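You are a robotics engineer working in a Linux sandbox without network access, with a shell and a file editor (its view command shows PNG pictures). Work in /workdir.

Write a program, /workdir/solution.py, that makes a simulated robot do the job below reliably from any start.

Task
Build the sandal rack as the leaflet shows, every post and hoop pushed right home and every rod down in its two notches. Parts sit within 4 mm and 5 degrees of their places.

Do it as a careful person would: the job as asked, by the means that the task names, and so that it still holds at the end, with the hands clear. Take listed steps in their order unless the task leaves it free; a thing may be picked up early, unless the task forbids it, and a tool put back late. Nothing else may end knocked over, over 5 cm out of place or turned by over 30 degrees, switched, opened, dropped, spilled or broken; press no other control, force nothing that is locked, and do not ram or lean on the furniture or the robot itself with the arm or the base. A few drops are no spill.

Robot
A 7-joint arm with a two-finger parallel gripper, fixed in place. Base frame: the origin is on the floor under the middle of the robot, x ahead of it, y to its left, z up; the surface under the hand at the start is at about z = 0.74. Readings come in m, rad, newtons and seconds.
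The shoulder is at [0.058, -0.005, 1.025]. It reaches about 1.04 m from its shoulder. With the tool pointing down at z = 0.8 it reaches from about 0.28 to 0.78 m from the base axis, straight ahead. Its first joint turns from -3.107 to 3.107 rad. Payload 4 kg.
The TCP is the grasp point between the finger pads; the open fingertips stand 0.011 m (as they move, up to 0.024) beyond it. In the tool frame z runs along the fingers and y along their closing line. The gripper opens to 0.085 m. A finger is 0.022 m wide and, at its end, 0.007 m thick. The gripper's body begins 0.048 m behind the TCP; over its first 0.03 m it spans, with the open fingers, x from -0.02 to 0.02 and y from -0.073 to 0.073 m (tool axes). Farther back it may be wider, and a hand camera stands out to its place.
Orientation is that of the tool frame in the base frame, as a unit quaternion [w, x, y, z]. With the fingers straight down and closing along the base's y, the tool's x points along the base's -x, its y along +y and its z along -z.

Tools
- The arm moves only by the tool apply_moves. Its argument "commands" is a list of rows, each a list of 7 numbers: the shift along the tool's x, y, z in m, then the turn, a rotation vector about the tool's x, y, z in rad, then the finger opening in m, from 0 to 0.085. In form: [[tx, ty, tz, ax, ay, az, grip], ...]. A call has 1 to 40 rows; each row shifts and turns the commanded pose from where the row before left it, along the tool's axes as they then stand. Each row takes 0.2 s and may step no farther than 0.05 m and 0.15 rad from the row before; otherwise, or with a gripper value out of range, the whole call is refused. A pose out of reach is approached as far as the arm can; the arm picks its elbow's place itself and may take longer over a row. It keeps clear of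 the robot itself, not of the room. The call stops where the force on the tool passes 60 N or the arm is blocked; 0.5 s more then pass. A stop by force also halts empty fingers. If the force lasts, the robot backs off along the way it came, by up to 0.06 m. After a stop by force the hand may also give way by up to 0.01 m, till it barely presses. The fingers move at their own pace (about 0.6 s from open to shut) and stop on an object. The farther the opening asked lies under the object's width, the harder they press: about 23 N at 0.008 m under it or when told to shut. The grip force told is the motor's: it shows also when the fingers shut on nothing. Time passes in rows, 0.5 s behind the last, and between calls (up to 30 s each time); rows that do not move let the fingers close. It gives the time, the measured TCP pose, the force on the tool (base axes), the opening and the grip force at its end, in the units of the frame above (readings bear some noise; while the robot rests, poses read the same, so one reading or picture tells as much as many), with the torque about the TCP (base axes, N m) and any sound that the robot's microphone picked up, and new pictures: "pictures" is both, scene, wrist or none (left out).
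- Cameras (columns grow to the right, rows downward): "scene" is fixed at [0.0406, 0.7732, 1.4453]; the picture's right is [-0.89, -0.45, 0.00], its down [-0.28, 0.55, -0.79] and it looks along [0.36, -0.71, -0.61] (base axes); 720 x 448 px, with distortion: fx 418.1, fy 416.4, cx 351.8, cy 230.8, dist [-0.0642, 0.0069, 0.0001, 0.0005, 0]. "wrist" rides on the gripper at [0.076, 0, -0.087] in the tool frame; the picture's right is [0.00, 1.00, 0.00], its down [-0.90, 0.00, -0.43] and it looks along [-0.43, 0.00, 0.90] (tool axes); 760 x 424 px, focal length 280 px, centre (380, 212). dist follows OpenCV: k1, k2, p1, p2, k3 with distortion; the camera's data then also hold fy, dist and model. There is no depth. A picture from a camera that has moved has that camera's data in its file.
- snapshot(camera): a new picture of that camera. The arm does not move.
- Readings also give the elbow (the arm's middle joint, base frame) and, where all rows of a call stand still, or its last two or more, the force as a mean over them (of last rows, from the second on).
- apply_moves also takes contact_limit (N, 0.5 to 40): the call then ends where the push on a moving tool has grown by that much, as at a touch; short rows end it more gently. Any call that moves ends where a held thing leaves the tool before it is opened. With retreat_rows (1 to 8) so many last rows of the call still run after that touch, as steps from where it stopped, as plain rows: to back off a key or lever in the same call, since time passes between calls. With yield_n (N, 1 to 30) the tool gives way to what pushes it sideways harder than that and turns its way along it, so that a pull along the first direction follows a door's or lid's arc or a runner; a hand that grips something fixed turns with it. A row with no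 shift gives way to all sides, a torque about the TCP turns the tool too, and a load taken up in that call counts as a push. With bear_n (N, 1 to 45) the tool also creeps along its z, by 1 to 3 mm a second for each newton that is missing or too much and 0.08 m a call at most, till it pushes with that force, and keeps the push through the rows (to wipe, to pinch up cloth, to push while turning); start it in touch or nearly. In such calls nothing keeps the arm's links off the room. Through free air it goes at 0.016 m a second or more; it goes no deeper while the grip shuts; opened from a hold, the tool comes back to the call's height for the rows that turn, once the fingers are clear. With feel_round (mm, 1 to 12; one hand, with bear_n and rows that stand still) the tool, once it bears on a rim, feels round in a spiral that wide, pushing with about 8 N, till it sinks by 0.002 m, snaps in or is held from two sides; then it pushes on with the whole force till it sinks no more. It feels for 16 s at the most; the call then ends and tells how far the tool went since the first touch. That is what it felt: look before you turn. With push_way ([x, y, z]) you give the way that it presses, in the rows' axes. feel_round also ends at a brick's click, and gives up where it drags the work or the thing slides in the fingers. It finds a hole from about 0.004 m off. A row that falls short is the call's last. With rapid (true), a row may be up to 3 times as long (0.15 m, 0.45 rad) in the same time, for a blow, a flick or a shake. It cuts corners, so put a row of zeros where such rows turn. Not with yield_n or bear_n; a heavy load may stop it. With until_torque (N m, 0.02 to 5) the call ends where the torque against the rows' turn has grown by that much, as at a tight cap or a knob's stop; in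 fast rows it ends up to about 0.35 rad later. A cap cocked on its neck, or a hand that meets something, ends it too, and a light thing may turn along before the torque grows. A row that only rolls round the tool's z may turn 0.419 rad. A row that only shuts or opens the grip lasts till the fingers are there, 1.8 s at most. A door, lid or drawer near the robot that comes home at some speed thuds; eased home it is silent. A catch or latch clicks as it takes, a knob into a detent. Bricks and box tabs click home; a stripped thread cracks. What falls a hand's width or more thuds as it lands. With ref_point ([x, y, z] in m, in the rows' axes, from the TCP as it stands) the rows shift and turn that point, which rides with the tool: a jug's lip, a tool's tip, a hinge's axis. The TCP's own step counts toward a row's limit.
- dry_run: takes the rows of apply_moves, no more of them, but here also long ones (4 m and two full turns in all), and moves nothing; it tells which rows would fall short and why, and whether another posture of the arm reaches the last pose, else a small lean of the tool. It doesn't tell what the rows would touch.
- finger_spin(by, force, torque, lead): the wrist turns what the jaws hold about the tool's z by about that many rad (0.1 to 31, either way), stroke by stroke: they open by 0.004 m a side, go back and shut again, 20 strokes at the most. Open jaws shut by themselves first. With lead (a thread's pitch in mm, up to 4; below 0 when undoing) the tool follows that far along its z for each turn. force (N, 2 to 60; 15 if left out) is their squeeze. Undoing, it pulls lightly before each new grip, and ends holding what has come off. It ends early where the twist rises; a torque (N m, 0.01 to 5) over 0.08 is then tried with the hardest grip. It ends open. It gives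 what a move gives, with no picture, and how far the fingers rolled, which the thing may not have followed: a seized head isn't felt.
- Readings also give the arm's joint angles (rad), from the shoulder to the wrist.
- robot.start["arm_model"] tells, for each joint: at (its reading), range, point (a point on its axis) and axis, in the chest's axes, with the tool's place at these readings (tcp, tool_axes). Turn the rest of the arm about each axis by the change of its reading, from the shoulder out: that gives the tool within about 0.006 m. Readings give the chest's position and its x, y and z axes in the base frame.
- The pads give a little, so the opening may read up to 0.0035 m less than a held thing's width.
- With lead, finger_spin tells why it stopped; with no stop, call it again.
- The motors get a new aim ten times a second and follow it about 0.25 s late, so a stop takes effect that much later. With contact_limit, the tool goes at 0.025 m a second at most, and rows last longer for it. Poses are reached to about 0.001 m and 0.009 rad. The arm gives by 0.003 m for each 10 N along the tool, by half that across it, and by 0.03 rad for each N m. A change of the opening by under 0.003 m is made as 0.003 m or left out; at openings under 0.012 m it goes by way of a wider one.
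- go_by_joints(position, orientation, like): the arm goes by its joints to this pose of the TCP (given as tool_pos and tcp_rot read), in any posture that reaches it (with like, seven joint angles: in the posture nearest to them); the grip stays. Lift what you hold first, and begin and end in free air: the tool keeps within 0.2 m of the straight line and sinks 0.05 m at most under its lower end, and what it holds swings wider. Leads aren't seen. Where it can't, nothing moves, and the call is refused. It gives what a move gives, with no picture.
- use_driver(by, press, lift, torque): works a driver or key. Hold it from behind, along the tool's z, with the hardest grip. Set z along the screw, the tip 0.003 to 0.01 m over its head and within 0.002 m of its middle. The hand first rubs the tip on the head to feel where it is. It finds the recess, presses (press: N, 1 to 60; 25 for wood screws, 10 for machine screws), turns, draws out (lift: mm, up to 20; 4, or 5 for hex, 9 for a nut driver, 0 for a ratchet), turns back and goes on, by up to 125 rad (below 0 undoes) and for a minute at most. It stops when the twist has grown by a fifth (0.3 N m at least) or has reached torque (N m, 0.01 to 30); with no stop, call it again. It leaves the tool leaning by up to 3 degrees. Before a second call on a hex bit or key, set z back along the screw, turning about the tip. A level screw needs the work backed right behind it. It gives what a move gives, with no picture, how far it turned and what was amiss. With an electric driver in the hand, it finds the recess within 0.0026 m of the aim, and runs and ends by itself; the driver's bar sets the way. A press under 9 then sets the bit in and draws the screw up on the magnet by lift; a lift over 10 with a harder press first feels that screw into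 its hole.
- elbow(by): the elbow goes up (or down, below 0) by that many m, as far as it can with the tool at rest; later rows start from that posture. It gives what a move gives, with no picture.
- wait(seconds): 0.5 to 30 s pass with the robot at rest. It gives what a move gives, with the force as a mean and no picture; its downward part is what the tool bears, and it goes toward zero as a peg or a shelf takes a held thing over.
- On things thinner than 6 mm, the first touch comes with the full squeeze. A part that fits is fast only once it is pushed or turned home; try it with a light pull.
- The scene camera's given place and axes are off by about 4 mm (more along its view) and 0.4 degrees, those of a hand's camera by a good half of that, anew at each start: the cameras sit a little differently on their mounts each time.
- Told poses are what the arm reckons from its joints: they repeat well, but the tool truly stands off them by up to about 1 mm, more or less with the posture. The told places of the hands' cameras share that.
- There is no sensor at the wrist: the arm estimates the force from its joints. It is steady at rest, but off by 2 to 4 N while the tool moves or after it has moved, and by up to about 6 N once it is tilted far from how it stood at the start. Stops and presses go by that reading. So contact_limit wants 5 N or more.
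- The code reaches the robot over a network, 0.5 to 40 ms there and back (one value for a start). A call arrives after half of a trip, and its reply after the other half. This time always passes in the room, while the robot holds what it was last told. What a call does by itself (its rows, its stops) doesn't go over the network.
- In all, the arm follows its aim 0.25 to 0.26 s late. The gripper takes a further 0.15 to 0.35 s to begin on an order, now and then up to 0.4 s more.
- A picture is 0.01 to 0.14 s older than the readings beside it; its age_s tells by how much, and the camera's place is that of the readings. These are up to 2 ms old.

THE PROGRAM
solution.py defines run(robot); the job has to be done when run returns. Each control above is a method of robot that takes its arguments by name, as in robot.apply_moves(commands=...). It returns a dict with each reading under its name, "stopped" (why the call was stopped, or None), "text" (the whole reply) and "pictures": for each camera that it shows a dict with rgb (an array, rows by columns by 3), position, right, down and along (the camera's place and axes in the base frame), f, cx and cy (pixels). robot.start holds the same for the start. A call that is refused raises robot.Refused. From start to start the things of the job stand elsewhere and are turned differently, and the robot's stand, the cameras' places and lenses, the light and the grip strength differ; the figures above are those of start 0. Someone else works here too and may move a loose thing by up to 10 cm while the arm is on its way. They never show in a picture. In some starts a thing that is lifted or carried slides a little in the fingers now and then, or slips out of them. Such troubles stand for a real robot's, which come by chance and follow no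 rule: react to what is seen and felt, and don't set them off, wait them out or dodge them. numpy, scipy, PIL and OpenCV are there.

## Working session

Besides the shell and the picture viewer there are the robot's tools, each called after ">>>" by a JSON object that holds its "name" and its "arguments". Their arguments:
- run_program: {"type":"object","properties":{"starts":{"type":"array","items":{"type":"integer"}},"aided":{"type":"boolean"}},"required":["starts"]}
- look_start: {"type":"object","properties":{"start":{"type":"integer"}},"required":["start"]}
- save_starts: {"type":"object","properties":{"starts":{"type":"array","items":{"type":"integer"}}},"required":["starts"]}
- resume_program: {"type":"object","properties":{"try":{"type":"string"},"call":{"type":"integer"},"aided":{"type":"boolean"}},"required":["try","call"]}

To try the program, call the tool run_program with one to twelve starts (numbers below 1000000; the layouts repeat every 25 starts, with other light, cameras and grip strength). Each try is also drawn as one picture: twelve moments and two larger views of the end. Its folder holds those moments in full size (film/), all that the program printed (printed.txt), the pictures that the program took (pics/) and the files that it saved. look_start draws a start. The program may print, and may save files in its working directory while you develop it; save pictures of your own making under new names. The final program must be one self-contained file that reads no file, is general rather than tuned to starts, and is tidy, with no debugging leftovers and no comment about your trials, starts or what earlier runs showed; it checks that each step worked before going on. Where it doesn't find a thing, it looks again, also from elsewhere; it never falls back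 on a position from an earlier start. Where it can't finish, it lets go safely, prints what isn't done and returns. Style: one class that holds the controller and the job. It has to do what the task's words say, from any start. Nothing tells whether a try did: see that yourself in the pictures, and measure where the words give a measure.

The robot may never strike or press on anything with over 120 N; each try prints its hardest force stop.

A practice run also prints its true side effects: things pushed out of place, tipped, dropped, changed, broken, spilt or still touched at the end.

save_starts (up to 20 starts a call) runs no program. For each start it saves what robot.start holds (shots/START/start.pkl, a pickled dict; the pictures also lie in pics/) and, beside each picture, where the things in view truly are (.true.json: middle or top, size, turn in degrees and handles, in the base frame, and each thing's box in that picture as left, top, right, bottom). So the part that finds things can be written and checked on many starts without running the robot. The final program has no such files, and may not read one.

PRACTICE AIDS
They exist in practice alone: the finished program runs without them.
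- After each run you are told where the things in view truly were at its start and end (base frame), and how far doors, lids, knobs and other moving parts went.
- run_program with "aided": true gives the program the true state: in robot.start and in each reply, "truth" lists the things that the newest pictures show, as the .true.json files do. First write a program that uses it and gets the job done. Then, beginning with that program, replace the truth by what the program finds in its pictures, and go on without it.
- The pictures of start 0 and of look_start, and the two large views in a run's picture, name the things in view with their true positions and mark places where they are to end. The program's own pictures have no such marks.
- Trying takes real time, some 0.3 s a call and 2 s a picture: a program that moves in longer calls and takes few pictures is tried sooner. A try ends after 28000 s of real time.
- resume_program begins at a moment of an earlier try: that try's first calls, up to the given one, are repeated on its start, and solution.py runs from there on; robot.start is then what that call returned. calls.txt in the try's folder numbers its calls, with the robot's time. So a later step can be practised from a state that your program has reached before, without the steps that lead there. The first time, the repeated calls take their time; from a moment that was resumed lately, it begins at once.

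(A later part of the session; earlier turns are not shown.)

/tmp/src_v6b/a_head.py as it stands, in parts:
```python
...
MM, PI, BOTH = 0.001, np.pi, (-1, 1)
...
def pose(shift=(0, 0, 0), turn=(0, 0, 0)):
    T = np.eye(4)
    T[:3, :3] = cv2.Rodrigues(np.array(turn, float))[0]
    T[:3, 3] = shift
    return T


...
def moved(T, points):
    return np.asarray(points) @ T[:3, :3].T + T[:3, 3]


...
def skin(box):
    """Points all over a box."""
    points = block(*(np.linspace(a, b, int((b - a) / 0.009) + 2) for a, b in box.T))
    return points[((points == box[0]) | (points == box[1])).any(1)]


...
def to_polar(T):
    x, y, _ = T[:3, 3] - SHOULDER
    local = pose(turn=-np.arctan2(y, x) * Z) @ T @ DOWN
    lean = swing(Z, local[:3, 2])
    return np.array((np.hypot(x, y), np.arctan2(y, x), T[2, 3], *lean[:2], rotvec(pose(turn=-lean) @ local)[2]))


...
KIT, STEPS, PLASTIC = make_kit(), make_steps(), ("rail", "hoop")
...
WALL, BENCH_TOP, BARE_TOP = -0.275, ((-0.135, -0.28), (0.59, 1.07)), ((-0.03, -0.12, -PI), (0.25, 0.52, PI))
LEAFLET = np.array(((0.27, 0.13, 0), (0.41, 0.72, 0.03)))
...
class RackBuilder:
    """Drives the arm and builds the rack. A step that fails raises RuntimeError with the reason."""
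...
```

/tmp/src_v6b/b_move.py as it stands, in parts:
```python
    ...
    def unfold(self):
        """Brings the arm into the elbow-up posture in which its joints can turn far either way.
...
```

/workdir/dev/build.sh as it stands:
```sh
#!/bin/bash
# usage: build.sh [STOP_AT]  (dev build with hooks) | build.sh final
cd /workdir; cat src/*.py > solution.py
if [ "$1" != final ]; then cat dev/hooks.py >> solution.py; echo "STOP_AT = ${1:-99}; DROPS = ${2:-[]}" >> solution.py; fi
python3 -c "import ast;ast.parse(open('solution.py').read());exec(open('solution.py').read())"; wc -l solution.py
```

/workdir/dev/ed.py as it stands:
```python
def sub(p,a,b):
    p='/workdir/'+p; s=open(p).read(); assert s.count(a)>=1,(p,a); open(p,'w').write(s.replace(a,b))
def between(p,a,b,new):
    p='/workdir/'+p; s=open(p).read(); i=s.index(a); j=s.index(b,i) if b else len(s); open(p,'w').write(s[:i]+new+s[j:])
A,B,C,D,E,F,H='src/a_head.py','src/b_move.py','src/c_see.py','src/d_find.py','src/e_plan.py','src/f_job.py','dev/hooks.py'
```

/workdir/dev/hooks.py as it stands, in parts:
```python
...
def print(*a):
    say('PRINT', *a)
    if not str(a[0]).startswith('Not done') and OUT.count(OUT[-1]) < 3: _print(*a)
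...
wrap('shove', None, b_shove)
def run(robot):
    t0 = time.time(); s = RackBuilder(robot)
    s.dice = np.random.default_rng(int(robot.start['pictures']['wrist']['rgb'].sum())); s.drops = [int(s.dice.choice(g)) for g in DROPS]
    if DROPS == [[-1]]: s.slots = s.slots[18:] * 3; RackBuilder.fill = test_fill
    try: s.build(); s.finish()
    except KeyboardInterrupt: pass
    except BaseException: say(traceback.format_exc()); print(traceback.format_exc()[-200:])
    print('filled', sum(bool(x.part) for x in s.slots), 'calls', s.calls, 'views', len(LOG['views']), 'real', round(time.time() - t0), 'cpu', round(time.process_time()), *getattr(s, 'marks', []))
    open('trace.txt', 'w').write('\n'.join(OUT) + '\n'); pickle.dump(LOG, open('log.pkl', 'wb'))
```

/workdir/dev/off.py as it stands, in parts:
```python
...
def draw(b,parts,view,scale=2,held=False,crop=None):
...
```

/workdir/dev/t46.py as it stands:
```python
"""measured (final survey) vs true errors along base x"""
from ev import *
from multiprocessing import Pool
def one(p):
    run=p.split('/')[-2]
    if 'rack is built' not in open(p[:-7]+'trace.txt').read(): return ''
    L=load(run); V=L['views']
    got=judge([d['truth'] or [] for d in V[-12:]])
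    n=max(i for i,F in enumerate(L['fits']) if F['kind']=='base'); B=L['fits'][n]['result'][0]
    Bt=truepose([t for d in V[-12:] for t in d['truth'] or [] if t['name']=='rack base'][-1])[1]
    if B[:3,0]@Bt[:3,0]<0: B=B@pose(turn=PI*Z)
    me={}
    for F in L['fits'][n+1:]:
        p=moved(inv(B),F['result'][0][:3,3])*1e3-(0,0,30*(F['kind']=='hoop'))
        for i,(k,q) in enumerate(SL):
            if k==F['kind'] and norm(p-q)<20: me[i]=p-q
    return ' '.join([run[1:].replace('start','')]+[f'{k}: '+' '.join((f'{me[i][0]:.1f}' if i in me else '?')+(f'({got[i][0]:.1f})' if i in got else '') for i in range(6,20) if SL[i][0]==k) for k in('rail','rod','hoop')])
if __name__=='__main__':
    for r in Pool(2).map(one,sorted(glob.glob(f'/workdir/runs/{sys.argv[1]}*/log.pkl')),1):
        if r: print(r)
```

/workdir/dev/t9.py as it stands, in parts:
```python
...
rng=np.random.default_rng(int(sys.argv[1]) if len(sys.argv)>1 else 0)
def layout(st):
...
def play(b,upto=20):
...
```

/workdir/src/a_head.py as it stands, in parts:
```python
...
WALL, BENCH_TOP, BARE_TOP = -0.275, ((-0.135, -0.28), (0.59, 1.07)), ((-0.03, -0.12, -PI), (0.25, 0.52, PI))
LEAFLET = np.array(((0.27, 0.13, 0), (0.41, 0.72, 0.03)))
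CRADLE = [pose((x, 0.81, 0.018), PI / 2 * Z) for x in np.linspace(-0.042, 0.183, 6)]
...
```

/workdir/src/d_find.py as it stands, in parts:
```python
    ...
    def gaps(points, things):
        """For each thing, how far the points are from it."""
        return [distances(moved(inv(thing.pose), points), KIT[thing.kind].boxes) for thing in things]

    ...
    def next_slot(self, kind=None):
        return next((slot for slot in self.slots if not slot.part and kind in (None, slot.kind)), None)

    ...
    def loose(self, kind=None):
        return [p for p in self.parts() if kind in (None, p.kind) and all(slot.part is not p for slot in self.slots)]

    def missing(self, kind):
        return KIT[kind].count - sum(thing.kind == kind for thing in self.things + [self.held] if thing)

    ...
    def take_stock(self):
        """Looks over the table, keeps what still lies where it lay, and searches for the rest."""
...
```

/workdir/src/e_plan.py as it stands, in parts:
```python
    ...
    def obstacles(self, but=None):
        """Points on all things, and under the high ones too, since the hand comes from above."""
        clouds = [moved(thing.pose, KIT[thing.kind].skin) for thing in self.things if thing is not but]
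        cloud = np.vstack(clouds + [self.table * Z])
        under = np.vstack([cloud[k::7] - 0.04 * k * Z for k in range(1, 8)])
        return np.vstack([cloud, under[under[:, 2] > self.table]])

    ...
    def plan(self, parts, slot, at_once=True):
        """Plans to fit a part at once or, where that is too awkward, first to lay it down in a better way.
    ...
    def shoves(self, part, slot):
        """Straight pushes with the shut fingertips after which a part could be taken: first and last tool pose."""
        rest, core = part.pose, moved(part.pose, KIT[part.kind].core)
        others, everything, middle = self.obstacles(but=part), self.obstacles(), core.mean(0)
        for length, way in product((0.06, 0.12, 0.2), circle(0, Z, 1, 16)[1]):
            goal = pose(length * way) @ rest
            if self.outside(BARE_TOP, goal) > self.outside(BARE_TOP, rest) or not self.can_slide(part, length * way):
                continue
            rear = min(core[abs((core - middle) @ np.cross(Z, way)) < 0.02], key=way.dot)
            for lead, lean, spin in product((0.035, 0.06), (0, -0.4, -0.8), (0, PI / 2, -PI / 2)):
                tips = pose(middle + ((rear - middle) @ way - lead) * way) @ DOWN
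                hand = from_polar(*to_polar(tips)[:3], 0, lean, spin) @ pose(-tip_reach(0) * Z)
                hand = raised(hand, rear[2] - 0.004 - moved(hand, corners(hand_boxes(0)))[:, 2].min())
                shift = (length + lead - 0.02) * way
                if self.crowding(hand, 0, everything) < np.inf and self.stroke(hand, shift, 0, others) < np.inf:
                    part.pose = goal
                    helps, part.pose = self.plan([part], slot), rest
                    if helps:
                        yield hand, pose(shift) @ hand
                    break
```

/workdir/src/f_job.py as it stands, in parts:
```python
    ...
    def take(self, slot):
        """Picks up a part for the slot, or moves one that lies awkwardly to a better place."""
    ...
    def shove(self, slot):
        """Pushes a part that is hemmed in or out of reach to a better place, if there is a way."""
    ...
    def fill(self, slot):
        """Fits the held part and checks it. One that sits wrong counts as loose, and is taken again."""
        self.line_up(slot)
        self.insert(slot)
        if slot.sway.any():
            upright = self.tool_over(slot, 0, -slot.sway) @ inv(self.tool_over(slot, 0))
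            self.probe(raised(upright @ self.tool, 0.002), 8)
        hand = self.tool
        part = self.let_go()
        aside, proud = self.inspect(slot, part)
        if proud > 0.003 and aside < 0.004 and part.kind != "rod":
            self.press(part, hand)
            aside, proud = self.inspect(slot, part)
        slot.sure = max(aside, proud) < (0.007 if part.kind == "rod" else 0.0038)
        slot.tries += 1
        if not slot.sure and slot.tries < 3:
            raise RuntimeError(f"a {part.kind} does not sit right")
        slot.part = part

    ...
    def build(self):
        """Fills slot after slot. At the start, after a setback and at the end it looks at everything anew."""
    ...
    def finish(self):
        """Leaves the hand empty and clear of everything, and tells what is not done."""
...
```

```bash
cd /workdir/dev; export OMP_NUM_THREADS=1; cat > t48.py <<'E'
"""random fallen parts; where there is no plan, is there a shove?"""
from t9 import *
kind,upto=sys.argv[2],int(sys.argv[3])
for st in (2,13,20):
    b=layout(st); play(b,upto); slot=b.slots[upto]; part=b.loose(kind)[0]; out=[]
    for k in range(int(sys.argv[4])):
        oth=[t for t in b.things if t is not part]
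        while 1:
            T=b.bench.pose@pose((*rng.uniform(*BENCH_TOP),-.001),rng.uniform(-PI,PI)*Z)@KIT[kind].rests[-1]
            c=moved(T,KIT[kind].core)
            if np.min(b.gaps(c,oth))>.012: break
        part.pose=T; t=time.time(); p=b.plan([part],slot); t1=time.time()
        if p: out.append(f'{p.cost:.0f}{"D" if p.draw[:3,3].any() else ""}({t1-t:.0f}s)')
        else:
            s=next(b.shoves(part,slot),None)
            out.append(f'NONE{T[:2,3]}r{to_polar(T)[0]:.2f}({t1-t:.0f}s)->{(s[1]-s[0])[:2,3] if s else None}({time.time()-t1:.0f}s)')
    print(st,*out,flush=True)
E
(timeout 550 python3 t48.py 1 post 9 14 > /tmp/a.txt 2>&1 &); timeout 550 python3 t48.py 2 rail 13 12 > /tmp/b.txt 2>&1; cat /tmp/a.txt /tmp/b.txt
```

```text
2 12(2s) 11(2s) 13(2s) 13(6s) 12(2s) 12(3s) 13(4s) 11(4s) NONE[ 0.85 -0.49]r0.93(59s)->[-0.07 -0.03](2s) 19(59s) NONE[0.9  0.43]r0.94(50s)->[ 0.05 -0.12](42s) NONE[ 0.47 -0.74]r0.85(51s)->None(0s) NONE[0.8  0.38]r0.83(50s)->None(1s) NONE[ 0.97 -0.55]r1.06(42s)->None(4s)
2 26(11s) 24(13s) 39(13s) 46(14s) 32(15s) 23(13s) 20(1s) 19(1s) NONE[ 0.83 -0.2 ]r0.80(11s)->[0.  0.1](57s) 32(12s) 20(1s) 18(1s)
13 24(13s) 17(2s) NONE[ 0.82 -0.6 ]r0.97(14s)->None(1s) 43(15s) 26(12s) 35(13s) 24(13s) NONE[ 0.92 -0.67]r1.09(13s)->None(1s) 17(2s) 25(12s) NONE[ 0.82 -0.01]r0.76(15s)->[-0.07  0.  ](15s) 27(14s)
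20 NONE[ 0.93 -0.64]r1.08(13s)->None(0s) 24(15s) 18(2s) 37(15s) 19(1s) 41(16s) 18(1s) 34(14s) 24(13s) NONE[ 0.91 -0.49]r0.99(14s)->None(1s) 19(2s) NONE[0.76 0.49]r0.85(14s)->None(1s)
```

View /workdir/start0/pics/000_scene.png

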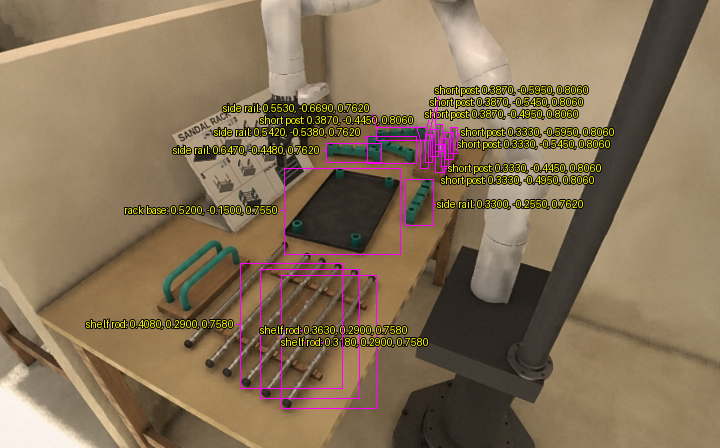

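```bash
cd /workdir; pkill -f t48.py; dev/build.sh
```

```text
1560 solution.py
```

```bash
cd /workdir/dev; cat > tt.py <<'E'
from ed import *
sub(A,"(0.41, 0.72, 0.03)))","(0.41, 0.72, 0.2)))")
sub(E,"""        rest, core = part.pose, moved(part.pose, KIT[part.kind].core)
        others, everything, middle = self.obstacles(but=part), self.obstacles(), core.mean(0)
""","""        rest, core, leaflet = part.pose, moved(part.pose, KIT[part.kind].core), moved(self.bench.pose, skin(LEAFLET))
        others, everything = (np.vstack([self.obstacles(but), leaflet]) for but in (part, None))
        middle = core.mean(0)
""")
E
python3 tt.py; ./build.sh
```

```text
1561 solution.py
```

>>> {"name": "run_program", "arguments": {"starts": [106,107,101,24,104,112,113,114], "aided": true}}

```text
start 106: the program ran to its end; ended at 1175 s after 363 calls; force stops 0; side effects: none; picture: runs/025_start106/film.png
truly, at the start (base frame, m): rack base middle [0.505, -0.081, 0.755], turned -101.0 degrees; short post middle [0.333, -0.395, 0.806], turned -90.0 degrees; short post middle [0.333, -0.445, 0.806], turned -90.0 degrees; short post middle [0.333, -0.495, 0.806], turned -90.0 degrees; short post middle [0.333, -0.545, 0.806], turned -90.0 degrees; side rail middle [0.755, -0.566, 0.762], turned -114.0 degrees; side rail middle [0.558, -0.427, 0.762], turned 84.0 degrees; shelf rod middle [0.268, 0.261, 0.749], turned -89.0 degrees; shelf rod middle [0.363, 0.34, 0.758], turned -90.0 degrees; shelf rod middle [0.408, 0.34, 0.758], turned -90.0 degrees; short post middle [0.387, -0.395, 0.806], turned -90.0 degrees; short post middle [0.387, -0.445, 0.806], turned -90.0 degrees; short post middle [0.387, -0.495, 0.806], turned -90.0 degrees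; short post middle [0.387, -0.545, 0.806], turned -90.0 degrees; side rail middle [0.537, -0.507, 0.762], turned -84.0 degrees; side rail middle [0.399, -0.615, 0.762], turned 78.0 degrees
truly, at the end (base frame, m): rack base middle [0.504, -0.08, 0.755], turned -102.0 degrees; short post middle [0.556, -0.254, 0.929], turned -80.0 degrees; short post middle [0.453, 0.094, 0.929], turned -12.0 degrees; short post middle [0.556, -0.254, 0.805], turned -79.0 degrees; short post middle [0.619, 0.059, 0.805], turned -56.0 degrees; side rail middle [0.536, 0.077, 0.991], turned -102.0 degrees; side rail middle [0.472, -0.237, 0.867], turned 79.0 degrees; shelf rod middle [0.455, -0.071, 1.008], turned -102.0 degrees; shelf rod middle [0.505, -0.081, 0.884], turned -101.0 degrees; shelf rod middle [0.456, -0.07, 0.884], turned -102.0 degrees; short post middle [0.389, -0.22, 0.929], turned -34.0 degrees; short post middle [0.619, 0.059, 0.929], turned -57.0 degrees; short post middle [0.389, -0.22, 0.805], turned -34.0 degrees; short post middle [0.453, 0.094, 0.805], turned -11.0 degrees; side rail middle [0.536, 0.077, 0.867], turned -102.0 degrees; side rail middle [0.473, -0.237, 0.991], turned 79.0 degrees
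The rack is built.
filled 20 calls 363 views 185 real 1160 cpu 161 po0.2/0.8 po0.6/0.3 po0.2/0.6 po0.3/-0.1 ra0.2/-0.1 ra0.3/-0.1 ro1.5/1.6 ro1.7/3.1 ro2.4/1.8 po0.4/0.8 po0.2/0.2 po0.3/0.8 po0.4/0.9 ra0.5/-0.2 ra0.8/-0.1 ro0.5/1.8 ro2.6/2.0 ro1.9/2.9 ho0.6/0.2 ho1.4/1.4

start 107: the program ran to its end; ended at 1466 s after 429 calls; force stops 0; side effects: none; picture: runs/025_start107/film.png
truly, at the start (base frame, m): rack base middle [0.474, 0.02, 0.755], turned 1.0 degrees; short post middle [0.333, -0.345, 0.806], turned -90.0 degrees; short post middle [0.333, -0.395, 0.806], turned -90.0 degrees; short post middle [0.333, -0.445, 0.806], turned -90.0 degrees; short post middle [0.333, -0.495, 0.806], turned -90.0 degrees; side rail middle [0.422, -0.137, 0.762], turned 89.0 degrees; side rail middle [0.541, -0.344, 0.762], turned -69.0 degrees; shelf rod middle [0.278, 0.352, 0.749], turned -84.0 degrees; shelf rod middle [0.352, 0.39, 0.758], turned -96.0 degrees; shelf rod middle [0.408, 0.39, 0.758], turned -90.0 degrees; short post middle [0.387, -0.345, 0.806], turned -90.0 degrees; short post middle [0.387, -0.395, 0.806], turned -90.0 degrees; short post middle [0.387, -0.445, 0.806], turned -90.0 degrees; short post middle [0.387, -0.495, 0.806], turned -90.0 degrees; side rail middle [0.568, -0.451, 0.762], turned -96.0 degrees; side rail middle [0.635, -0.58, 0.762], turned -74.0 degrees
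truly, at the end (base frame, m): rack base middle [0.474, 0.02, 0.755], turned 0.0 degrees; short post middle [0.315, -0.067, 0.929], turned -67.0 degrees; short post middle [0.633, 0.106, 0.929], turned -22.0 degrees; side rail middle [0.314, 0.018, 0.867], turned -179.0 degrees; side rail middle [0.634, 0.021, 0.867], turned 1.0 degrees; shelf rod middle [0.475, 0.02, 0.884], turned -180.0 degrees; shelf rod middle [0.475, -0.031, 0.884], turned -179.0 degrees; shelf rod middle [0.475, 0.069, 0.884], turned -180.0 degrees; short post middle [0.315, -0.066, 0.805], turned -67.0 degrees; short post middle [0.635, -0.064, 0.929], turned -68.0 degrees; short post middle [0.635, -0.064, 0.805], turned -44.0 degrees; side rail middle [0.315, 0.018, 0.991], turned 0.0 degrees; side rail middle [0.634, 0.021, 0.991], turned 1.0 degrees; shelf rod middle [0.474, 0.02, 1.008], turned -180.0 degrees; shelf rod middle [0.475, -0.03, 1.008], turned -179.0 degrees; shelf rod middle [0.475, 0.07, 1.008], turned -179.0 degrees
Setback: a rail is not where it was.
The rack is built.
filled 20 calls 429 views 209 real 1435 cpu 197 po0.5/0.6 po0.3/-0.2 po0.3/0.3 po0.7/1.3 ra0.4/-0.0 ra0.3/-0.1 ro2.1/0.8 ro2.9/1.4 ro2.0/0.6 po0.7/0.9 po0.5/0.5 po0.5/0.3 po0.6/0.8 ra0.6/-0.3 ra0.4/-0.3 ro1.3/0.3 ro1.8/-0.4 ro2.1/-1.0 ho0.7/0.2 ho0.4/-0.2

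start 101: the program ran to its end; ended at 1362 s after 409 calls; force stops 0; side effects: none; picture: runs/025_start101/film.png
truly, at the start (base frame, m): rack base middle [0.483, -0.064, 0.755], turned -97.0 degrees; short post middle [0.283, -0.395, 0.806], turned -90.0 degrees; short post middle [0.283, -0.445, 0.806], turned -90.0 degrees; short post middle [0.283, -0.495, 0.806], turned -90.0 degrees; short post middle [0.283, -0.545, 0.806], turned -90.0 degrees; side rail middle [0.671, -0.318, 0.762], turned 96.0 degrees; side rail middle [0.486, -0.433, 0.762], turned -127.0 degrees; shelf rod middle [0.217, 0.368, 0.749], turned -89.0 degrees; shelf rod middle [0.314, 0.34, 0.758], turned -90.0 degrees; shelf rod middle [0.359, 0.34, 0.758], turned -90.0 degrees; short post middle [0.337, -0.395, 0.806], turned -90.0 degrees; short post middle [0.337, -0.445, 0.806], turned -90.0 degrees; short post middle [0.337, -0.495, 0.806], turned -90.0 degrees; short post middle [0.337, -0.545, 0.806], turned -90.0 degrees; side rail middle [0.385, -0.316, 0.762], turned -86.0 degrees; side rail middle [0.696, -0.495, 0.762], turned -51.0 degrees
truly, at the end (base frame, m): rack base middle [0.483, -0.064, 0.755], turned -97.0 degrees; short post middle [0.379, -0.212, 0.805], turned -52.0 degrees; short post middle [0.38, -0.213, 0.929], turned -52.0 degrees; side rail middle [0.464, -0.223, 0.991], turned 83.0 degrees; side rail middle [0.464, -0.223, 0.867], turned -97.0 degrees; shelf rod middle [0.533, -0.07, 0.884], turned 83.0 degrees; short post middle [0.548, -0.233, 0.805], turned -74.0 degrees; short post middle [0.549, -0.233, 0.929], turned -74.0 degrees; side rail middle [0.503, 0.095, 0.991], turned -97.0 degrees; shelf rod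 middle [0.483, -0.066, 1.008], turned 83.0 degrees; shelf rod middle [0.534, -0.071, 1.008], turned 83.0 degrees; shelf rod middle [0.433, -0.058, 1.008], turned 83.0 degrees; end hoop middle [0.464, -0.223, 1.033], turned -97.0 degrees; end hoop middle [0.503, 0.095, 1.033], turned -97.0 degrees
The rack is built.
filled 20 calls 409 views 197 real 1339 cpu 141 po0.1/0.2 po0.4/0.8 po0.2/-0.1 po0.4/0.3 ra0.6/0.6 ra0.4/0.0 ro2.1/-0.3 ro3.0/0.4 ro1.9/1.5 po0.2/0.5 po0.1/-0.1 po0.6/-0.1 po0.3/0.9 ra0.3/-0.1 ra0.5/-0.0 ro1.7/0.9 ro2.5/0.8 ro1.6/-0.6 ho1.0/-0.4 ho1.2/0.6

start 24: the program ran to its end; ended at 1510 s after 438 calls; force stops 0; side effects: none; picture: runs/025_start24/film.png
truly, at the start (base frame, m): rack base middle [0.498, -0.016, 0.755], turned 91.0 degrees; short post middle [0.333, -0.345, 0.806], turned -90.0 degrees; short post middle [0.333, -0.395, 0.806], turned -90.0 degrees; short post middle [0.333, -0.445, 0.806], turned -90.0 degrees; short post middle [0.333, -0.495, 0.806], turned -90.0 degrees; side rail middle [0.464, -0.279, 0.762], turned 99.0 degrees; side rail middle [0.656, -0.389, 0.762], turned 104.0 degrees; shelf rod middle [0.283, 0.426, 0.749], turned -93.0 degrees; shelf rod middle [0.363, 0.39, 0.758], turned -90.0 degrees; shelf rod middle [0.408, 0.39, 0.758], turned -90.0 degrees; short post middle [0.387, -0.345, 0.806], turned -90.0 degrees; short post middle [0.387, -0.395, 0.806], turned -90.0 degrees; short post middle [0.387, -0.445, 0.806], turned -90.0 degrees; short post middle [0.387, -0.495, 0.806], turned -90.0 degrees; side rail middle [0.661, -0.198, 0.762], turned -171.0 degrees; side rail middle [0.507, -0.528, 0.762], turned 37.0 degrees
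truly, at the end (base frame, m): rack base middle [0.498, -0.015, 0.755], turned 91.0 degrees; short post middle [0.41, 0.143, 0.805], turned -21.0 degrees; short post middle [0.415, -0.177, 0.805], turned -21.0 degrees; short post middle [0.416, -0.177, 0.929], turned -33.0 degrees; short post middle [0.41, 0.143, 0.929], turned 1.0 degrees; side rail middle [0.495, 0.145, 0.867], turned 91.0 degrees; side rail middle [0.495, 0.145, 0.991], turned 91.0 degrees; shelf rod middle [0.547, -0.013, 0.884], turned 91.0 degrees; shelf rod middle [0.498, -0.014, 0.884], turned 91.0 degrees; shelf rod middle [0.447, -0.015, 0.884], turned 91.0 degrees; short post middle [0.58, 0.146, 0.805], turned -44.0 degrees; short post middle [0.585, -0.174, 0.805], turned -66.0 degrees; short post middle [0.586, -0.174, 0.929], turned -73.0 degrees; short post middle [0.58, 0.147, 0.929], turned -31.0 degrees; side rail middle [0.5, -0.175, 0.867], turned -89.0 degrees; side rail middle [0.5, -0.175, 0.991], turned 91.0 degrees
Setback: a rail slipped out of the fingers.
Setback: a rail slipped out of the fingers.
The rack is built.
filled 20 calls 438 views 222 real 1541 cpu 254 po0.0/0.7 po0.3/0.4 po0.0/-0.4 po0.2/0.1 ra0.3/0.0 ra0.1/0.0 ro1.1/0.3 ro0.4/-0.1 ro0.5/4.3 po0.6/0.1 po0.8/0.4 po0.3/0.1 po0.4/1.0 ra0.5/-0.0 ra0.4/-0.4 ro0.6/0.1 ro0.7/-0.2 ro1.0/-0.3 ho0.3/-0.0 ho1.6/1.0

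start 104: the program ran to its end; ended at 1259 s after 388 calls; force stops 0; side effects: none; picture: runs/025_start104/film.png
truly, at the start (base frame, m): rack base middle [0.458, -0.058, 0.755], turned 94.0 degrees; short post middle [0.333, -0.345, 0.806], turned -90.0 degrees; short post middle [0.333, -0.395, 0.806], turned -90.0 degrees; short post middle [0.333, -0.445, 0.806], turned -90.0 degrees; side rail middle [0.632, -0.308, 0.762], turned -96.0 degrees; side rail middle [0.554, -0.415, 0.762], turned -75.0 degrees; shelf rod middle [0.318, 0.39, 0.758], turned -90.0 degrees; shelf rod middle [0.363, 0.39, 0.758], turned -90.0 degrees; shelf rod middle [0.408, 0.39, 0.758], turned -90.0 degrees; short post middle [0.387, -0.345, 0.806], turned -90.0 degrees; short post middle [0.387, -0.395, 0.806], turned -90.0 degrees; short post middle [0.387, -0.445, 0.806], turned -90.0 degrees; short post middle [0.387, -0.495, 0.806], turned -90.0 degrees; side rail middle [0.447, -0.576, 0.762], turned 96.0 degrees; side rail middle [0.612, -0.572, 0.762], turned 4.0 degrees; shelf rod middle [0.453, 0.39, 0.758], turned -90.0 degrees
truly, at the end (base frame, m): rack base middle [0.458, -0.057, 0.755], turned 94.0 degrees; short post middle [0.383, -0.222, 0.805], turned -64.0 degrees; short post middle [0.532, 0.108, 0.805], turned -41.0 degrees; short post middle [0.362, 0.097, 0.929], turned 4.0 degrees; short post middle [0.383, -0.223, 0.929], turned -41.0 degrees; side rail middle [0.468, -0.217, 0.867], turned -86.0 degrees; side rail middle [0.447, 0.102, 0.867], turned -86.0 degrees; shelf rod middle [0.507, -0.053, 0.884], turned 94.0 degrees; shelf rod middle [0.457, -0.057, 0.884], turned 94.0 degrees; shelf rod middle [0.408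, -0.062, 0.884], turned 94.0 degrees; short post middle [0.553, -0.211, 0.805], turned -63.0 degrees; short post middle [0.362, 0.097, 0.805], turned 27.0 degrees; short post middle [0.532, 0.108, 0.929], turned -64.0 degrees; short post middle [0.553, -0.211, 0.929], turned -64.0 degrees; side rail middle [0.468, -0.217, 0.991], turned 94.0 degrees; side rail middle [0.447, 0.103, 0.991], turned 94.0 degrees
The rack is built.
filled 20 calls 388 views 188 real 1226 cpu 132 po0.4/0.4 po0.1/-0.2 po0.2/0.7 po0.2/0.1 ra0.3/-0.1 ra0.2/-0.2 ro2.1/-0.8 ro0.4/-0.5 ro1.2/-1.1 po0.4/-0.6 po0.3/-0.3 po0.2/0.2 po0.3/0.3 ra0.7/-0.3 ra0.5/-0.6 ro0.7/0.1 ro0.4/-0.2 ro1.8/-0.4 ho0.3/0.0 ho0.9/0.3

start 112: the program ran to its end; ended at 1706 s after 481 calls; force stops 0; side effects: none; picture: runs/025_start112/film.png
truly, at the start (base frame, m): rack base middle [0.472, -0.082, 0.755], turned 177.0 degrees; short post middle [0.333, -0.395, 0.806], turned -90.0 degrees; short post middle [0.333, -0.445, 0.806], turned -90.0 degrees; short post middle [0.333, -0.495, 0.806], turned -90.0 degrees; short post middle [0.333, -0.545, 0.806], turned -90.0 degrees; side rail middle [0.427, -0.336, 0.762], turned -93.0 degrees; side rail middle [0.645, -0.533, 0.762], turned -87.0 degrees; shelf rod middle [0.266, 0.323, 0.749], turned -94.0 degrees; shelf rod middle [0.364, 0.34, 0.758], turned -90.0 degrees; shelf rod middle [0.409, 0.34, 0.758], turned -90.0 degrees; short post middle [0.387, -0.395, 0.806], turned -90.0 degrees; short post middle [0.387, -0.445, 0.806], turned -90.0 degrees; short post middle [0.387, -0.495, 0.806], turned -90.0 degrees; short post middle [0.387, -0.545, 0.806], turned -90.0 degrees; side rail middle [0.601, -0.433, 0.762], turned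 -116.0 degrees; side rail middle [0.712, -0.617, 0.762], turned 81.0 degrees
truly, at the end (base frame, m): rack base middle [0.472, -0.082, 0.755], turned 177.0 degrees; short post middle [0.628, -0.175, 0.805], turned -48.0 degrees; short post middle [0.637, -0.005, 0.929], turned -47.0 degrees; short post middle [0.317, 0.011, 0.805], turned -37.0 degrees; side rail middle [0.313, -0.074, 0.867], turned 177.0 degrees; side rail middle [0.633, -0.09, 0.991], turned 177.0 degrees; shelf rod middle [0.475, -0.032, 0.884], turned 177.0 degrees; shelf rod middle [0.472, -0.082, 0.884], turned 177.0 degrees; shelf rod middle [0.47, -0.132, 0.884], turned 177.0 degrees; short post middle [0.636, -0.005, 0.805], turned -51.0 degrees; short post middle [0.628, -0.175, 0.929], turned -25.0 degrees; short post middle [0.317, 0.011, 0.929], turned -69.0 degrees; short post middle [0.309, -0.159, 0.805], turned -48.0 degrees; side rail middle [0.632, -0.09, 0.867], turned 177.0 degrees; side rail middle [0.313, -0.073, 0.991], turned 178.0 degrees; shelf rod middle [0.472, -0.082, 1.008], turned 177.0 degrees
Setback: a post slipped out of the fingers.
Setback: a rail slipped out of the fingers.
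Setback: a rail sat askew in the fingers.
Setback: a rod slipped out of the fingers.
Setback: a rod slipped out of the fingers.
The rack is built.
filled 20 calls 481 views 255 real 1732 cpu 366 po0.5/0.9 po0.3/0.8 po0.6/-0.2 po0.1/0.4 ra0.2/-0.4 ra0.5/-0.2 ro0.6/-0.8 ro0.1/-0.5 ro1.9/0.8 po0.8/0.9 po0.5/0.3 po1.3/0.7 po0.2/0.1 ra0.8/-0.8 ra0.3/0.2 ro1.3/0.3 ro0.4/-1.4 ro1.3/2.8 ho0.6/-0.1 ho1.2/0.5

start 113: the program ran to its end; ended at 1421 s after 416 calls; force stops 0; side effects: none; picture: runs/025_start113/film.png
truly, at the start (base frame, m): rack base middle [0.502, -0.068, 0.755], turned -87.0 degrees; short post middle [0.333, -0.395, 0.806], turned -90.0 degrees; short post middle [0.333, -0.445, 0.806], turned -90.0 degrees; short post middle [0.333, -0.495, 0.806], turned -90.0 degrees; short post middle [0.333, -0.545, 0.806], turned -90.0 degrees; side rail middle [0.62, -0.322, 0.762], turned -87.0 degrees; side rail middle [0.643, -0.422, 0.762], turned -103.0 degrees; shelf rod middle [0.278, 0.319, 0.749], turned -86.0 degrees; shelf rod middle [0.364, 0.34, 0.758], turned -90.0 degrees; shelf rod middle [0.409, 0.34, 0.758], turned -90.0 degrees; short post middle [0.387, -0.395, 0.806], turned -90.0 degrees; short post middle [0.387, -0.445, 0.806], turned -90.0 degrees; short post middle [0.387, -0.495, 0.806], turned -90.0 degrees; short post middle [0.387, -0.545, 0.806], turned -90.0 degrees; side rail middle [0.722, -0.616, 0.762], turned 108.0 degrees; side rail middle [0.53, -0.513, 0.762], turned -76.0 degrees
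truly, at the end (base frame, m): rack base middle [0.5, -0.068, 0.755], turned -87.0 degrees; short post middle [0.423, -0.232, 0.929], turned -88.0 degrees; short post middle [0.407, 0.088, 0.805], turned 14.0 degrees; short post middle [0.407, 0.088, 0.929], turned -20.0 degrees; short post middle [0.592, -0.224, 0.805], turned -65.0 degrees; side rail middle [0.507, -0.228, 0.867], turned -87.0 degrees; side rail middle [0.492, 0.092, 0.867], turned -87.0 degrees; shelf rod middle [0.5, -0.069, 0.884], turned 93.0 degrees; shelf rod middle [0.45, -0.071, 0.884], turned 93.0 degrees; shelf rod middle [0.55, -0.066, 1.008], turned 93.0 degrees; short post middle [0.592, -0.224, 0.929], turned -88.0 degrees; short post middle [0.577, 0.096, 0.805], turned -42.0 degrees; short post middle [0.577, 0.096, 0.929], turned -65.0 degrees; short post middle [0.422, -0.232, 0.805], turned -64.0 degrees; side rail middle [0.492, 0.092, 0.991], turned -88.0 degrees; side rail middle [0.507, -0.228, 0.991], turned -87.0 degrees
Setback: a post slipped out of the fingers.
Setback: a rod slipped out of the fingers.
The rack is built.
filled 20 calls 416 views 218 real 1436 cpu 234 po0.3/0.1 po0.8/0.8 po0.6/0.9 po0.6/-0.4 ra0.7/-0.5 ra0.7/-0.4 ro1.4/3.1 ro0.5/-1.1 ro2.3/6.7 po0.5/-0.4 po1.1/0.9 po0.2/-0.4 po0.7/-0.1 ra0.4/-0.3 ra0.5/-0.4 ro1.8/0.4 ro1.1/0.3 ro2.4/0.4 ho0.2/-0.5 ho2.2/0.9

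start 114: the program ran to its end; ended at 1147 s after 354 calls; force stops 0; side effects: none; picture: runs/025_start114/film.png
truly, at the start (base frame, m): rack base middle [0.506, -0.103, 0.755], turned -81.0 degrees; short post middle [0.333, -0.395, 0.806], turned -90.0 degrees; short post middle [0.333, -0.445, 0.806], turned -90.0 degrees; short post middle [0.333, -0.495, 0.806], turned -90.0 degrees; short post middle [0.333, -0.545, 0.806], turned -90.0 degrees; side rail middle [0.672, -0.37, 0.762], turned -106.0 degrees; side rail middle [0.316, -0.204, 0.762], turned -172.0 degrees; shelf rod middle [0.27, 0.267, 0.749], turned -91.0 degrees; shelf rod middle [0.34, 0.342, 0.758], turned -92.0 degrees; shelf rod middle [0.408, 0.34, 0.758], turned -90.0 degrees; short post middle [0.387, -0.395, 0.806], turned -90.0 degrees; short post middle [0.387, -0.445, 0.806], turned -90.0 degrees; short post middle [0.387, -0.495, 0.806], turned -90.0 degrees; short post middle [0.387, -0.545, 0.806], turned -90.0 degrees; side rail middle [0.508, -0.483, 0.762], turned -61.0 degrees; side rail middle [0.546, -0.605, 0.762], turned 83.0 degrees
truly, at the end (base frame, m): rack base middle [0.506, -0.102, 0.755], turned -81.0 degrees; short post middle [0.397, 0.043, 0.805], turned -58.0 degrees; short post middle [0.565, 0.069, 0.805], turned -36.0 degrees; short post middle [0.398, 0.043, 0.929], turned -14.0 degrees; short post middle [0.614, -0.247, 0.805], turned -59.0 degrees; side rail middle [0.481, 0.056, 0.867], turned -81.0 degrees; side rail middle [0.531, -0.26, 0.991], turned -81.0 degrees; shelf rod middle [0.457, -0.109, 1.008], turned 99.0 degrees; shelf rod middle [0.555, -0.094, 0.884], turned 99.0 degrees; shelf rod middle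 [0.456, -0.11, 0.884], turned 99.0 degrees; short post middle [0.614, -0.247, 0.929], turned -59.0 degrees; short post middle [0.447, -0.273, 0.929], turned -36.0 degrees; short post middle [0.566, 0.069, 0.929], turned -58.0 degrees; short post middle [0.446, -0.273, 0.805], turned -58.0 degrees; side rail middle [0.53, -0.26, 0.867], turned -81.0 degrees; side rail middle [0.482, 0.056, 0.991], turned 99.0 degrees
The rack is built.
filled 20 calls 354 views 179 real 1140 cpu 124 po0.2/0.3 po0.3/0.6 po0.2/0.3 po0.1/1.0 ra0.8/0.4 ra0.6/0.4 ro1.2/0.4 ro1.3/0.5 ro2.4/1.2 po0.4/1.5 po0.2/0.6 po0.2/0.9 po0.1/0.8 ra0.2/0.8 ra0.6/0.3 ro0.9/0.9 ro1.5/-0.1 ro0.4/0.4 ho0.8/0.1 ho1.3/1.0
```

```bash
cd /workdir/dev; export OMP_NUM_THREADS=1; cat ev.py; python3 ev.py ../runs/025_* 2>&1 | cut -c1-260; python3 t46.py '025' | cut -c1-220; grep -n -A8 "inspect \[2.3 6.7" ../runs/025_start113/trace.txt | cut -c1-200;  grep -n -B22 "inspect \[2.3 6.7" ../runs/025_start113/trace.txt | cut -c1-200
```

```text
"""true end errors (mm, base frame) from the last pictures' truth"""
from lg import *
NAME={'short post':'post','side rail':'rail','shelf rod':'rod','end hoop':'hoop'}
SL=[(k,p[:3,3]*1e3-(0,0,30*(k=='hoop'))) for k,_,ps in STEPS for p in ps]
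def judge(lists):
    B=truepose([t for T in lists for t in T if t['name']=='rack base'][-1])[1]
    for it in range(2):
        got={}
        for T in lists:
            for t in T:
                p=moved(inv(B),t['centre'])*1e3
                for i,(k,q) in enumerate(SL):
                    if NAME.get(t['name'])==k and norm(p-q)<20: got[i]=p-q
        low=[i for i in got if i<4]
        if low and not it: B=B@pose(turn=np.mean([np.cross(SL[i][1],got[i])[2]/181**2 for i in low])*Z)
    return got
if __name__=='__main__':
  for run in sys.argv[1:]:
    got=judge([d['truth'] or [] for d in load(run)['views'][-8:]])
    print(run,len(got),*[f'{k}:'+','.join(f'{got[i][np.argmax(abs(got[i]))]:.0f}'+' yz'[np.argmax(abs(got[i]))].strip() for i in sorted(got) if SL[i][0]==k) for k in('rail','rod','hoop')],'post',round(max(norm(got[i]) for i in got if SL[i][0]=='post'),1))
../runs/025_start101 15 rail:0y,1y,0y,1y rod:-0y,1y,0y hoop: post 1.2
../runs/025_start104 16 rail:0y,-1,0y,1y rod:1y,1y,-2,1y hoop: post 1.0
../runs/025_start106 15 rail:-0,0,-0,1y rod:1y,1y,1 hoop: post 0.9
../runs/025_start107 15 rail:-1y,-0y,1,-0y rod:-1y,1,1 hoop: post 1.0
../runs/025_start112 15 rail:-0,-1,-1,-1y rod:-1,0z,-0 hoop: post 1.0
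../runs/025_start113 15 rail:-0y,-1y,-0y,-1y rod:1,1,0 hoop: post 0.6
../runs/025_start114 15 rail:-1y,-0y,0y,1y rod:-1y,-0,-1 hoop: post 0.5
../runs/025_start24 15 rail:1y,0y,1y,0y rod:1,1,1y hoop: post 0.9
25_101 rail: 0.2(-0.3) -0.3(0.1) rod: 2.5(0.2) 2.4(0.9) -0.8(-0.2) -0.0 2.5 0.1 hoop: 0.3 -0.8
25_104 rail: -1.0(-0.3) -0.7(0.4) rod: 2.0(0.8) 1.7(0.1) -2.0(-1.7) 1.6(0.8) 1.6 0.1 hoop: 0.1 0.7
25_106 rail: -1.0(-0.2) 0.4(0.0) rod: 1.6(-0.2) 1.8(0.8) -0.5 2.2(1.0) 1.2 2.1 hoop: 0.3 -0.3
25_107 rail: 0.3(1.0) 1.1(0.0) rod: -1.5(0.6) -0.5(1.0) -0.5(1.4) 1.3 -0.6 0.6 hoop: 0.0 -0.1
25_112 rail: -1.2(-1.2) -0.2(-0.7) rod: 1.0(-0.5) 1.5(0.0) 1.4(-0.5) 1.9 1.5 1.8 hoop: -0.8 -0.0
25_113 rail: -1.1(-0.2) 0.3(0.2) rod: -0.3(0.7) -0.5(1.0) 0.5 0.2 1.6 0.1(0.3) hoop: -0.2 0.1
25_114 rail: 0.1(0.2) -0.2(-0.0) rod: -0.9(0.2) -1.6 -1.0(-0.4) -1.0(-0.6) 0.8 -0.3 hoop: 0.2 -0.6
25_24 rail: -0.1(-0.0) 0.1(0.0) rod: 0.6(1.2) 1.6(1.0) 1.0(0.8) 1.4 0.6 -0.1 hoop: -1.0 0.3
316:  inspect [2.3 6.7]
317-    TRUE rack base [0.5, -0.068, 0.755] -87.0 0 [0.74, 0.771]
318-    TRUE shelf rod [0.45, -0.071, 0.884] 93.0 11 [0.873, 0.894]
319-SLOT 9 post call 200 view 114 t 678.6
320-    plan [ 386.6 -395.3  805.6] g 0   0.016 cost 0.0 tilt 0 [ 0.   0.9 -0.5]
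321-    probe 202 10 left [ 0.1 -0.1  0.1] z 921.9 F [1.9, 1.0, 1.3]  gap 0.0364
322-    fit 152 post [114] [-0.3, 0.3, -0.5, -2.6, 0.1, 0.0] 0.86 101
323-    fit 153 post [94, 114, 114] [-0.1, 0.2, 0.0, -1.4, 1.2, 0.0] 0.82 399
324-    probe 203 8 left [-0.2 -0.6 -0.9] z 850.9 F [0.4, 0.7, 1.5]  gap 0.0364
294-    plan [362.8 340.2 755.8] g 1   0.012 cost 1.6 tilt 0 [-0.   0.6 -0.7]
295-    probe 185 10 left [-0.  -0.2  0.1] z 843.6 F [0.8, 0.3, 1.2]  gap 0.0316
296-    fit 141 rod [107] [-1.7, -0.4, 0.1, -1.0, 0.0, 10.8] 0.47 -5
297-    fit 142 rod [107] [0.4, -0.5, -0.1, -1.6, -0.0, -0.2] 0.83 93
298-    fit 143 rod [94, 107, 107] [0.1, -0.2, 0.3, -0.2, -0.0, -0.6] 0.8 338
299-    probe 186 8 left [-0.5 -1.  -0. ] z 773.8 F [1.6, 1.7, 0.2]  gap 0.0316
300-    fit 144 rod [108] [-0.2, -0.0, 0.2, -0.4, 0.0, 1.3] 0.76 70
301-    probe 188 30 left [-0.3  0.7 -0.4] z 813.5 F [0.0, 0.2, -1.5]  gap 0.0116
302-    fit 145 rod [109] [0.0, -0.1, -0.0, 0.1, -0.0, -0.0] 0.87 88
303-    fit 146 base [110] [0.2, -0.3, 0.0, 0.0, 0.0, -0.3] 0.6 194
304-    probe 191 6 left [ 0.1 -0.1 -1.2] z 923.4 F [0.0, 0.5, 0.4]  gap 0.0116
305-    fit 147 base [110, 111] [-0.0, -0.0, 0.0, 0.0, 0.0, 0.2] 0.57 248
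306-    probe 192 6 left [ 0.5 -0.2  0.3] z 915.9 F [0.8, 1.3, 1.1]  gap 0.0116
307-    settle 4 [[-0.5, 0.4, -0.6], [0.0, 0.4, 0.4]]
308-    probe 196 5 left [ 0.  -0.3  0.8] z 905.3 F [0.7, 1.1, 0.9]  gap 0.0116
309-    probe 197 12 left [ 0.6 -0.2  0.7] z 902.3 F [0.4, 1.1, 2.8]  gap 0.0116
310-  peck [0. 0. 0.] [0.7 0.7] True
311-    probe 199 20 left [-0.6 -0.6  0.1] z 961.3 F [0.4, 0.4, -1.0]  gap 0.0316
312-    fit 148 base [112, 113] [-0.1, 0.1, 0.0, 0.0, 0.0, 0.3] 0.71 433
313-    fit 149 rod [112, 113] [-0.2, 0.8, -1.2, -2.7, -0.1, 1.1] 0.58 53
314-    fit 150 rod [112, 113] [0.0, 2.1, -2.4, 13.2, 0.6, 0.8] 0.61 75
315-    fit 151 rod [112, 113] [0.2, -2.2, -7.3, -18.9, -0.9, 2.8] 0.63 84
316:  inspect [2.3 6.7]
```

```bash
cd /workdir/dev; cat > tt.py <<'E'
from ed import *
sub(F,'(0.007 if part.kind == "rod" else 0.0038)','(0.008 if part.kind == "rod" else 0.0038)')
sub(H,"def run(robot):\n",'''def test_shove(s):
    s.unfold(); s.take_stock(); s.marks = []
    rests = KIT['post'].rests; KIT['post'].rests = rests[1:]
    plans = s.plans; s.plans = lambda slot: iter([s.plan(s.loose('post'), slot, at_once=False)])
    s.take(s.slots[0]); KIT['post'].rests = rests
    loose = s.loose
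    for kind in ('post', 'rail', 'rod'):
        low = sorted(loose(kind), key=lambda p: p.pose[2, 3] if kind != 'rail' else -norm(p.pose[:2, 3]))[:1]
        s.loose = lambda k=None: low; shoves = s.shoves
        def spy(p, slot):
            for a, b in shoves(p, slot): s.marks.append(f'\\n{kind} at {p.pose[:3, 3] * 1e3} push {(b - a)[:2, 3] * 1e3}'); yield a, b
        s.shoves = spy; s.shove(s.next_slot(kind)); s.shoves, s.loose = shoves, loose
        s.take_stock(); s.marks.append(f'-> {[(p.pose[:3, 3] * 1e3).round().tolist() for p in loose(kind) if norm((p.pose - low[0].pose)[:2, 3]) < 0.13]} missing {s.missing(kind)}')
def run(robot):
''')
sub(H,"    try: s.build(); s.finish()","    if DROPS == [[-2]]: RackBuilder.build = test_shove\n    try: s.build(); s.finish()")
E
python3 tt.py; ./build.sh 99 '[[-2]]'
```

```text
1575 solution.py
```

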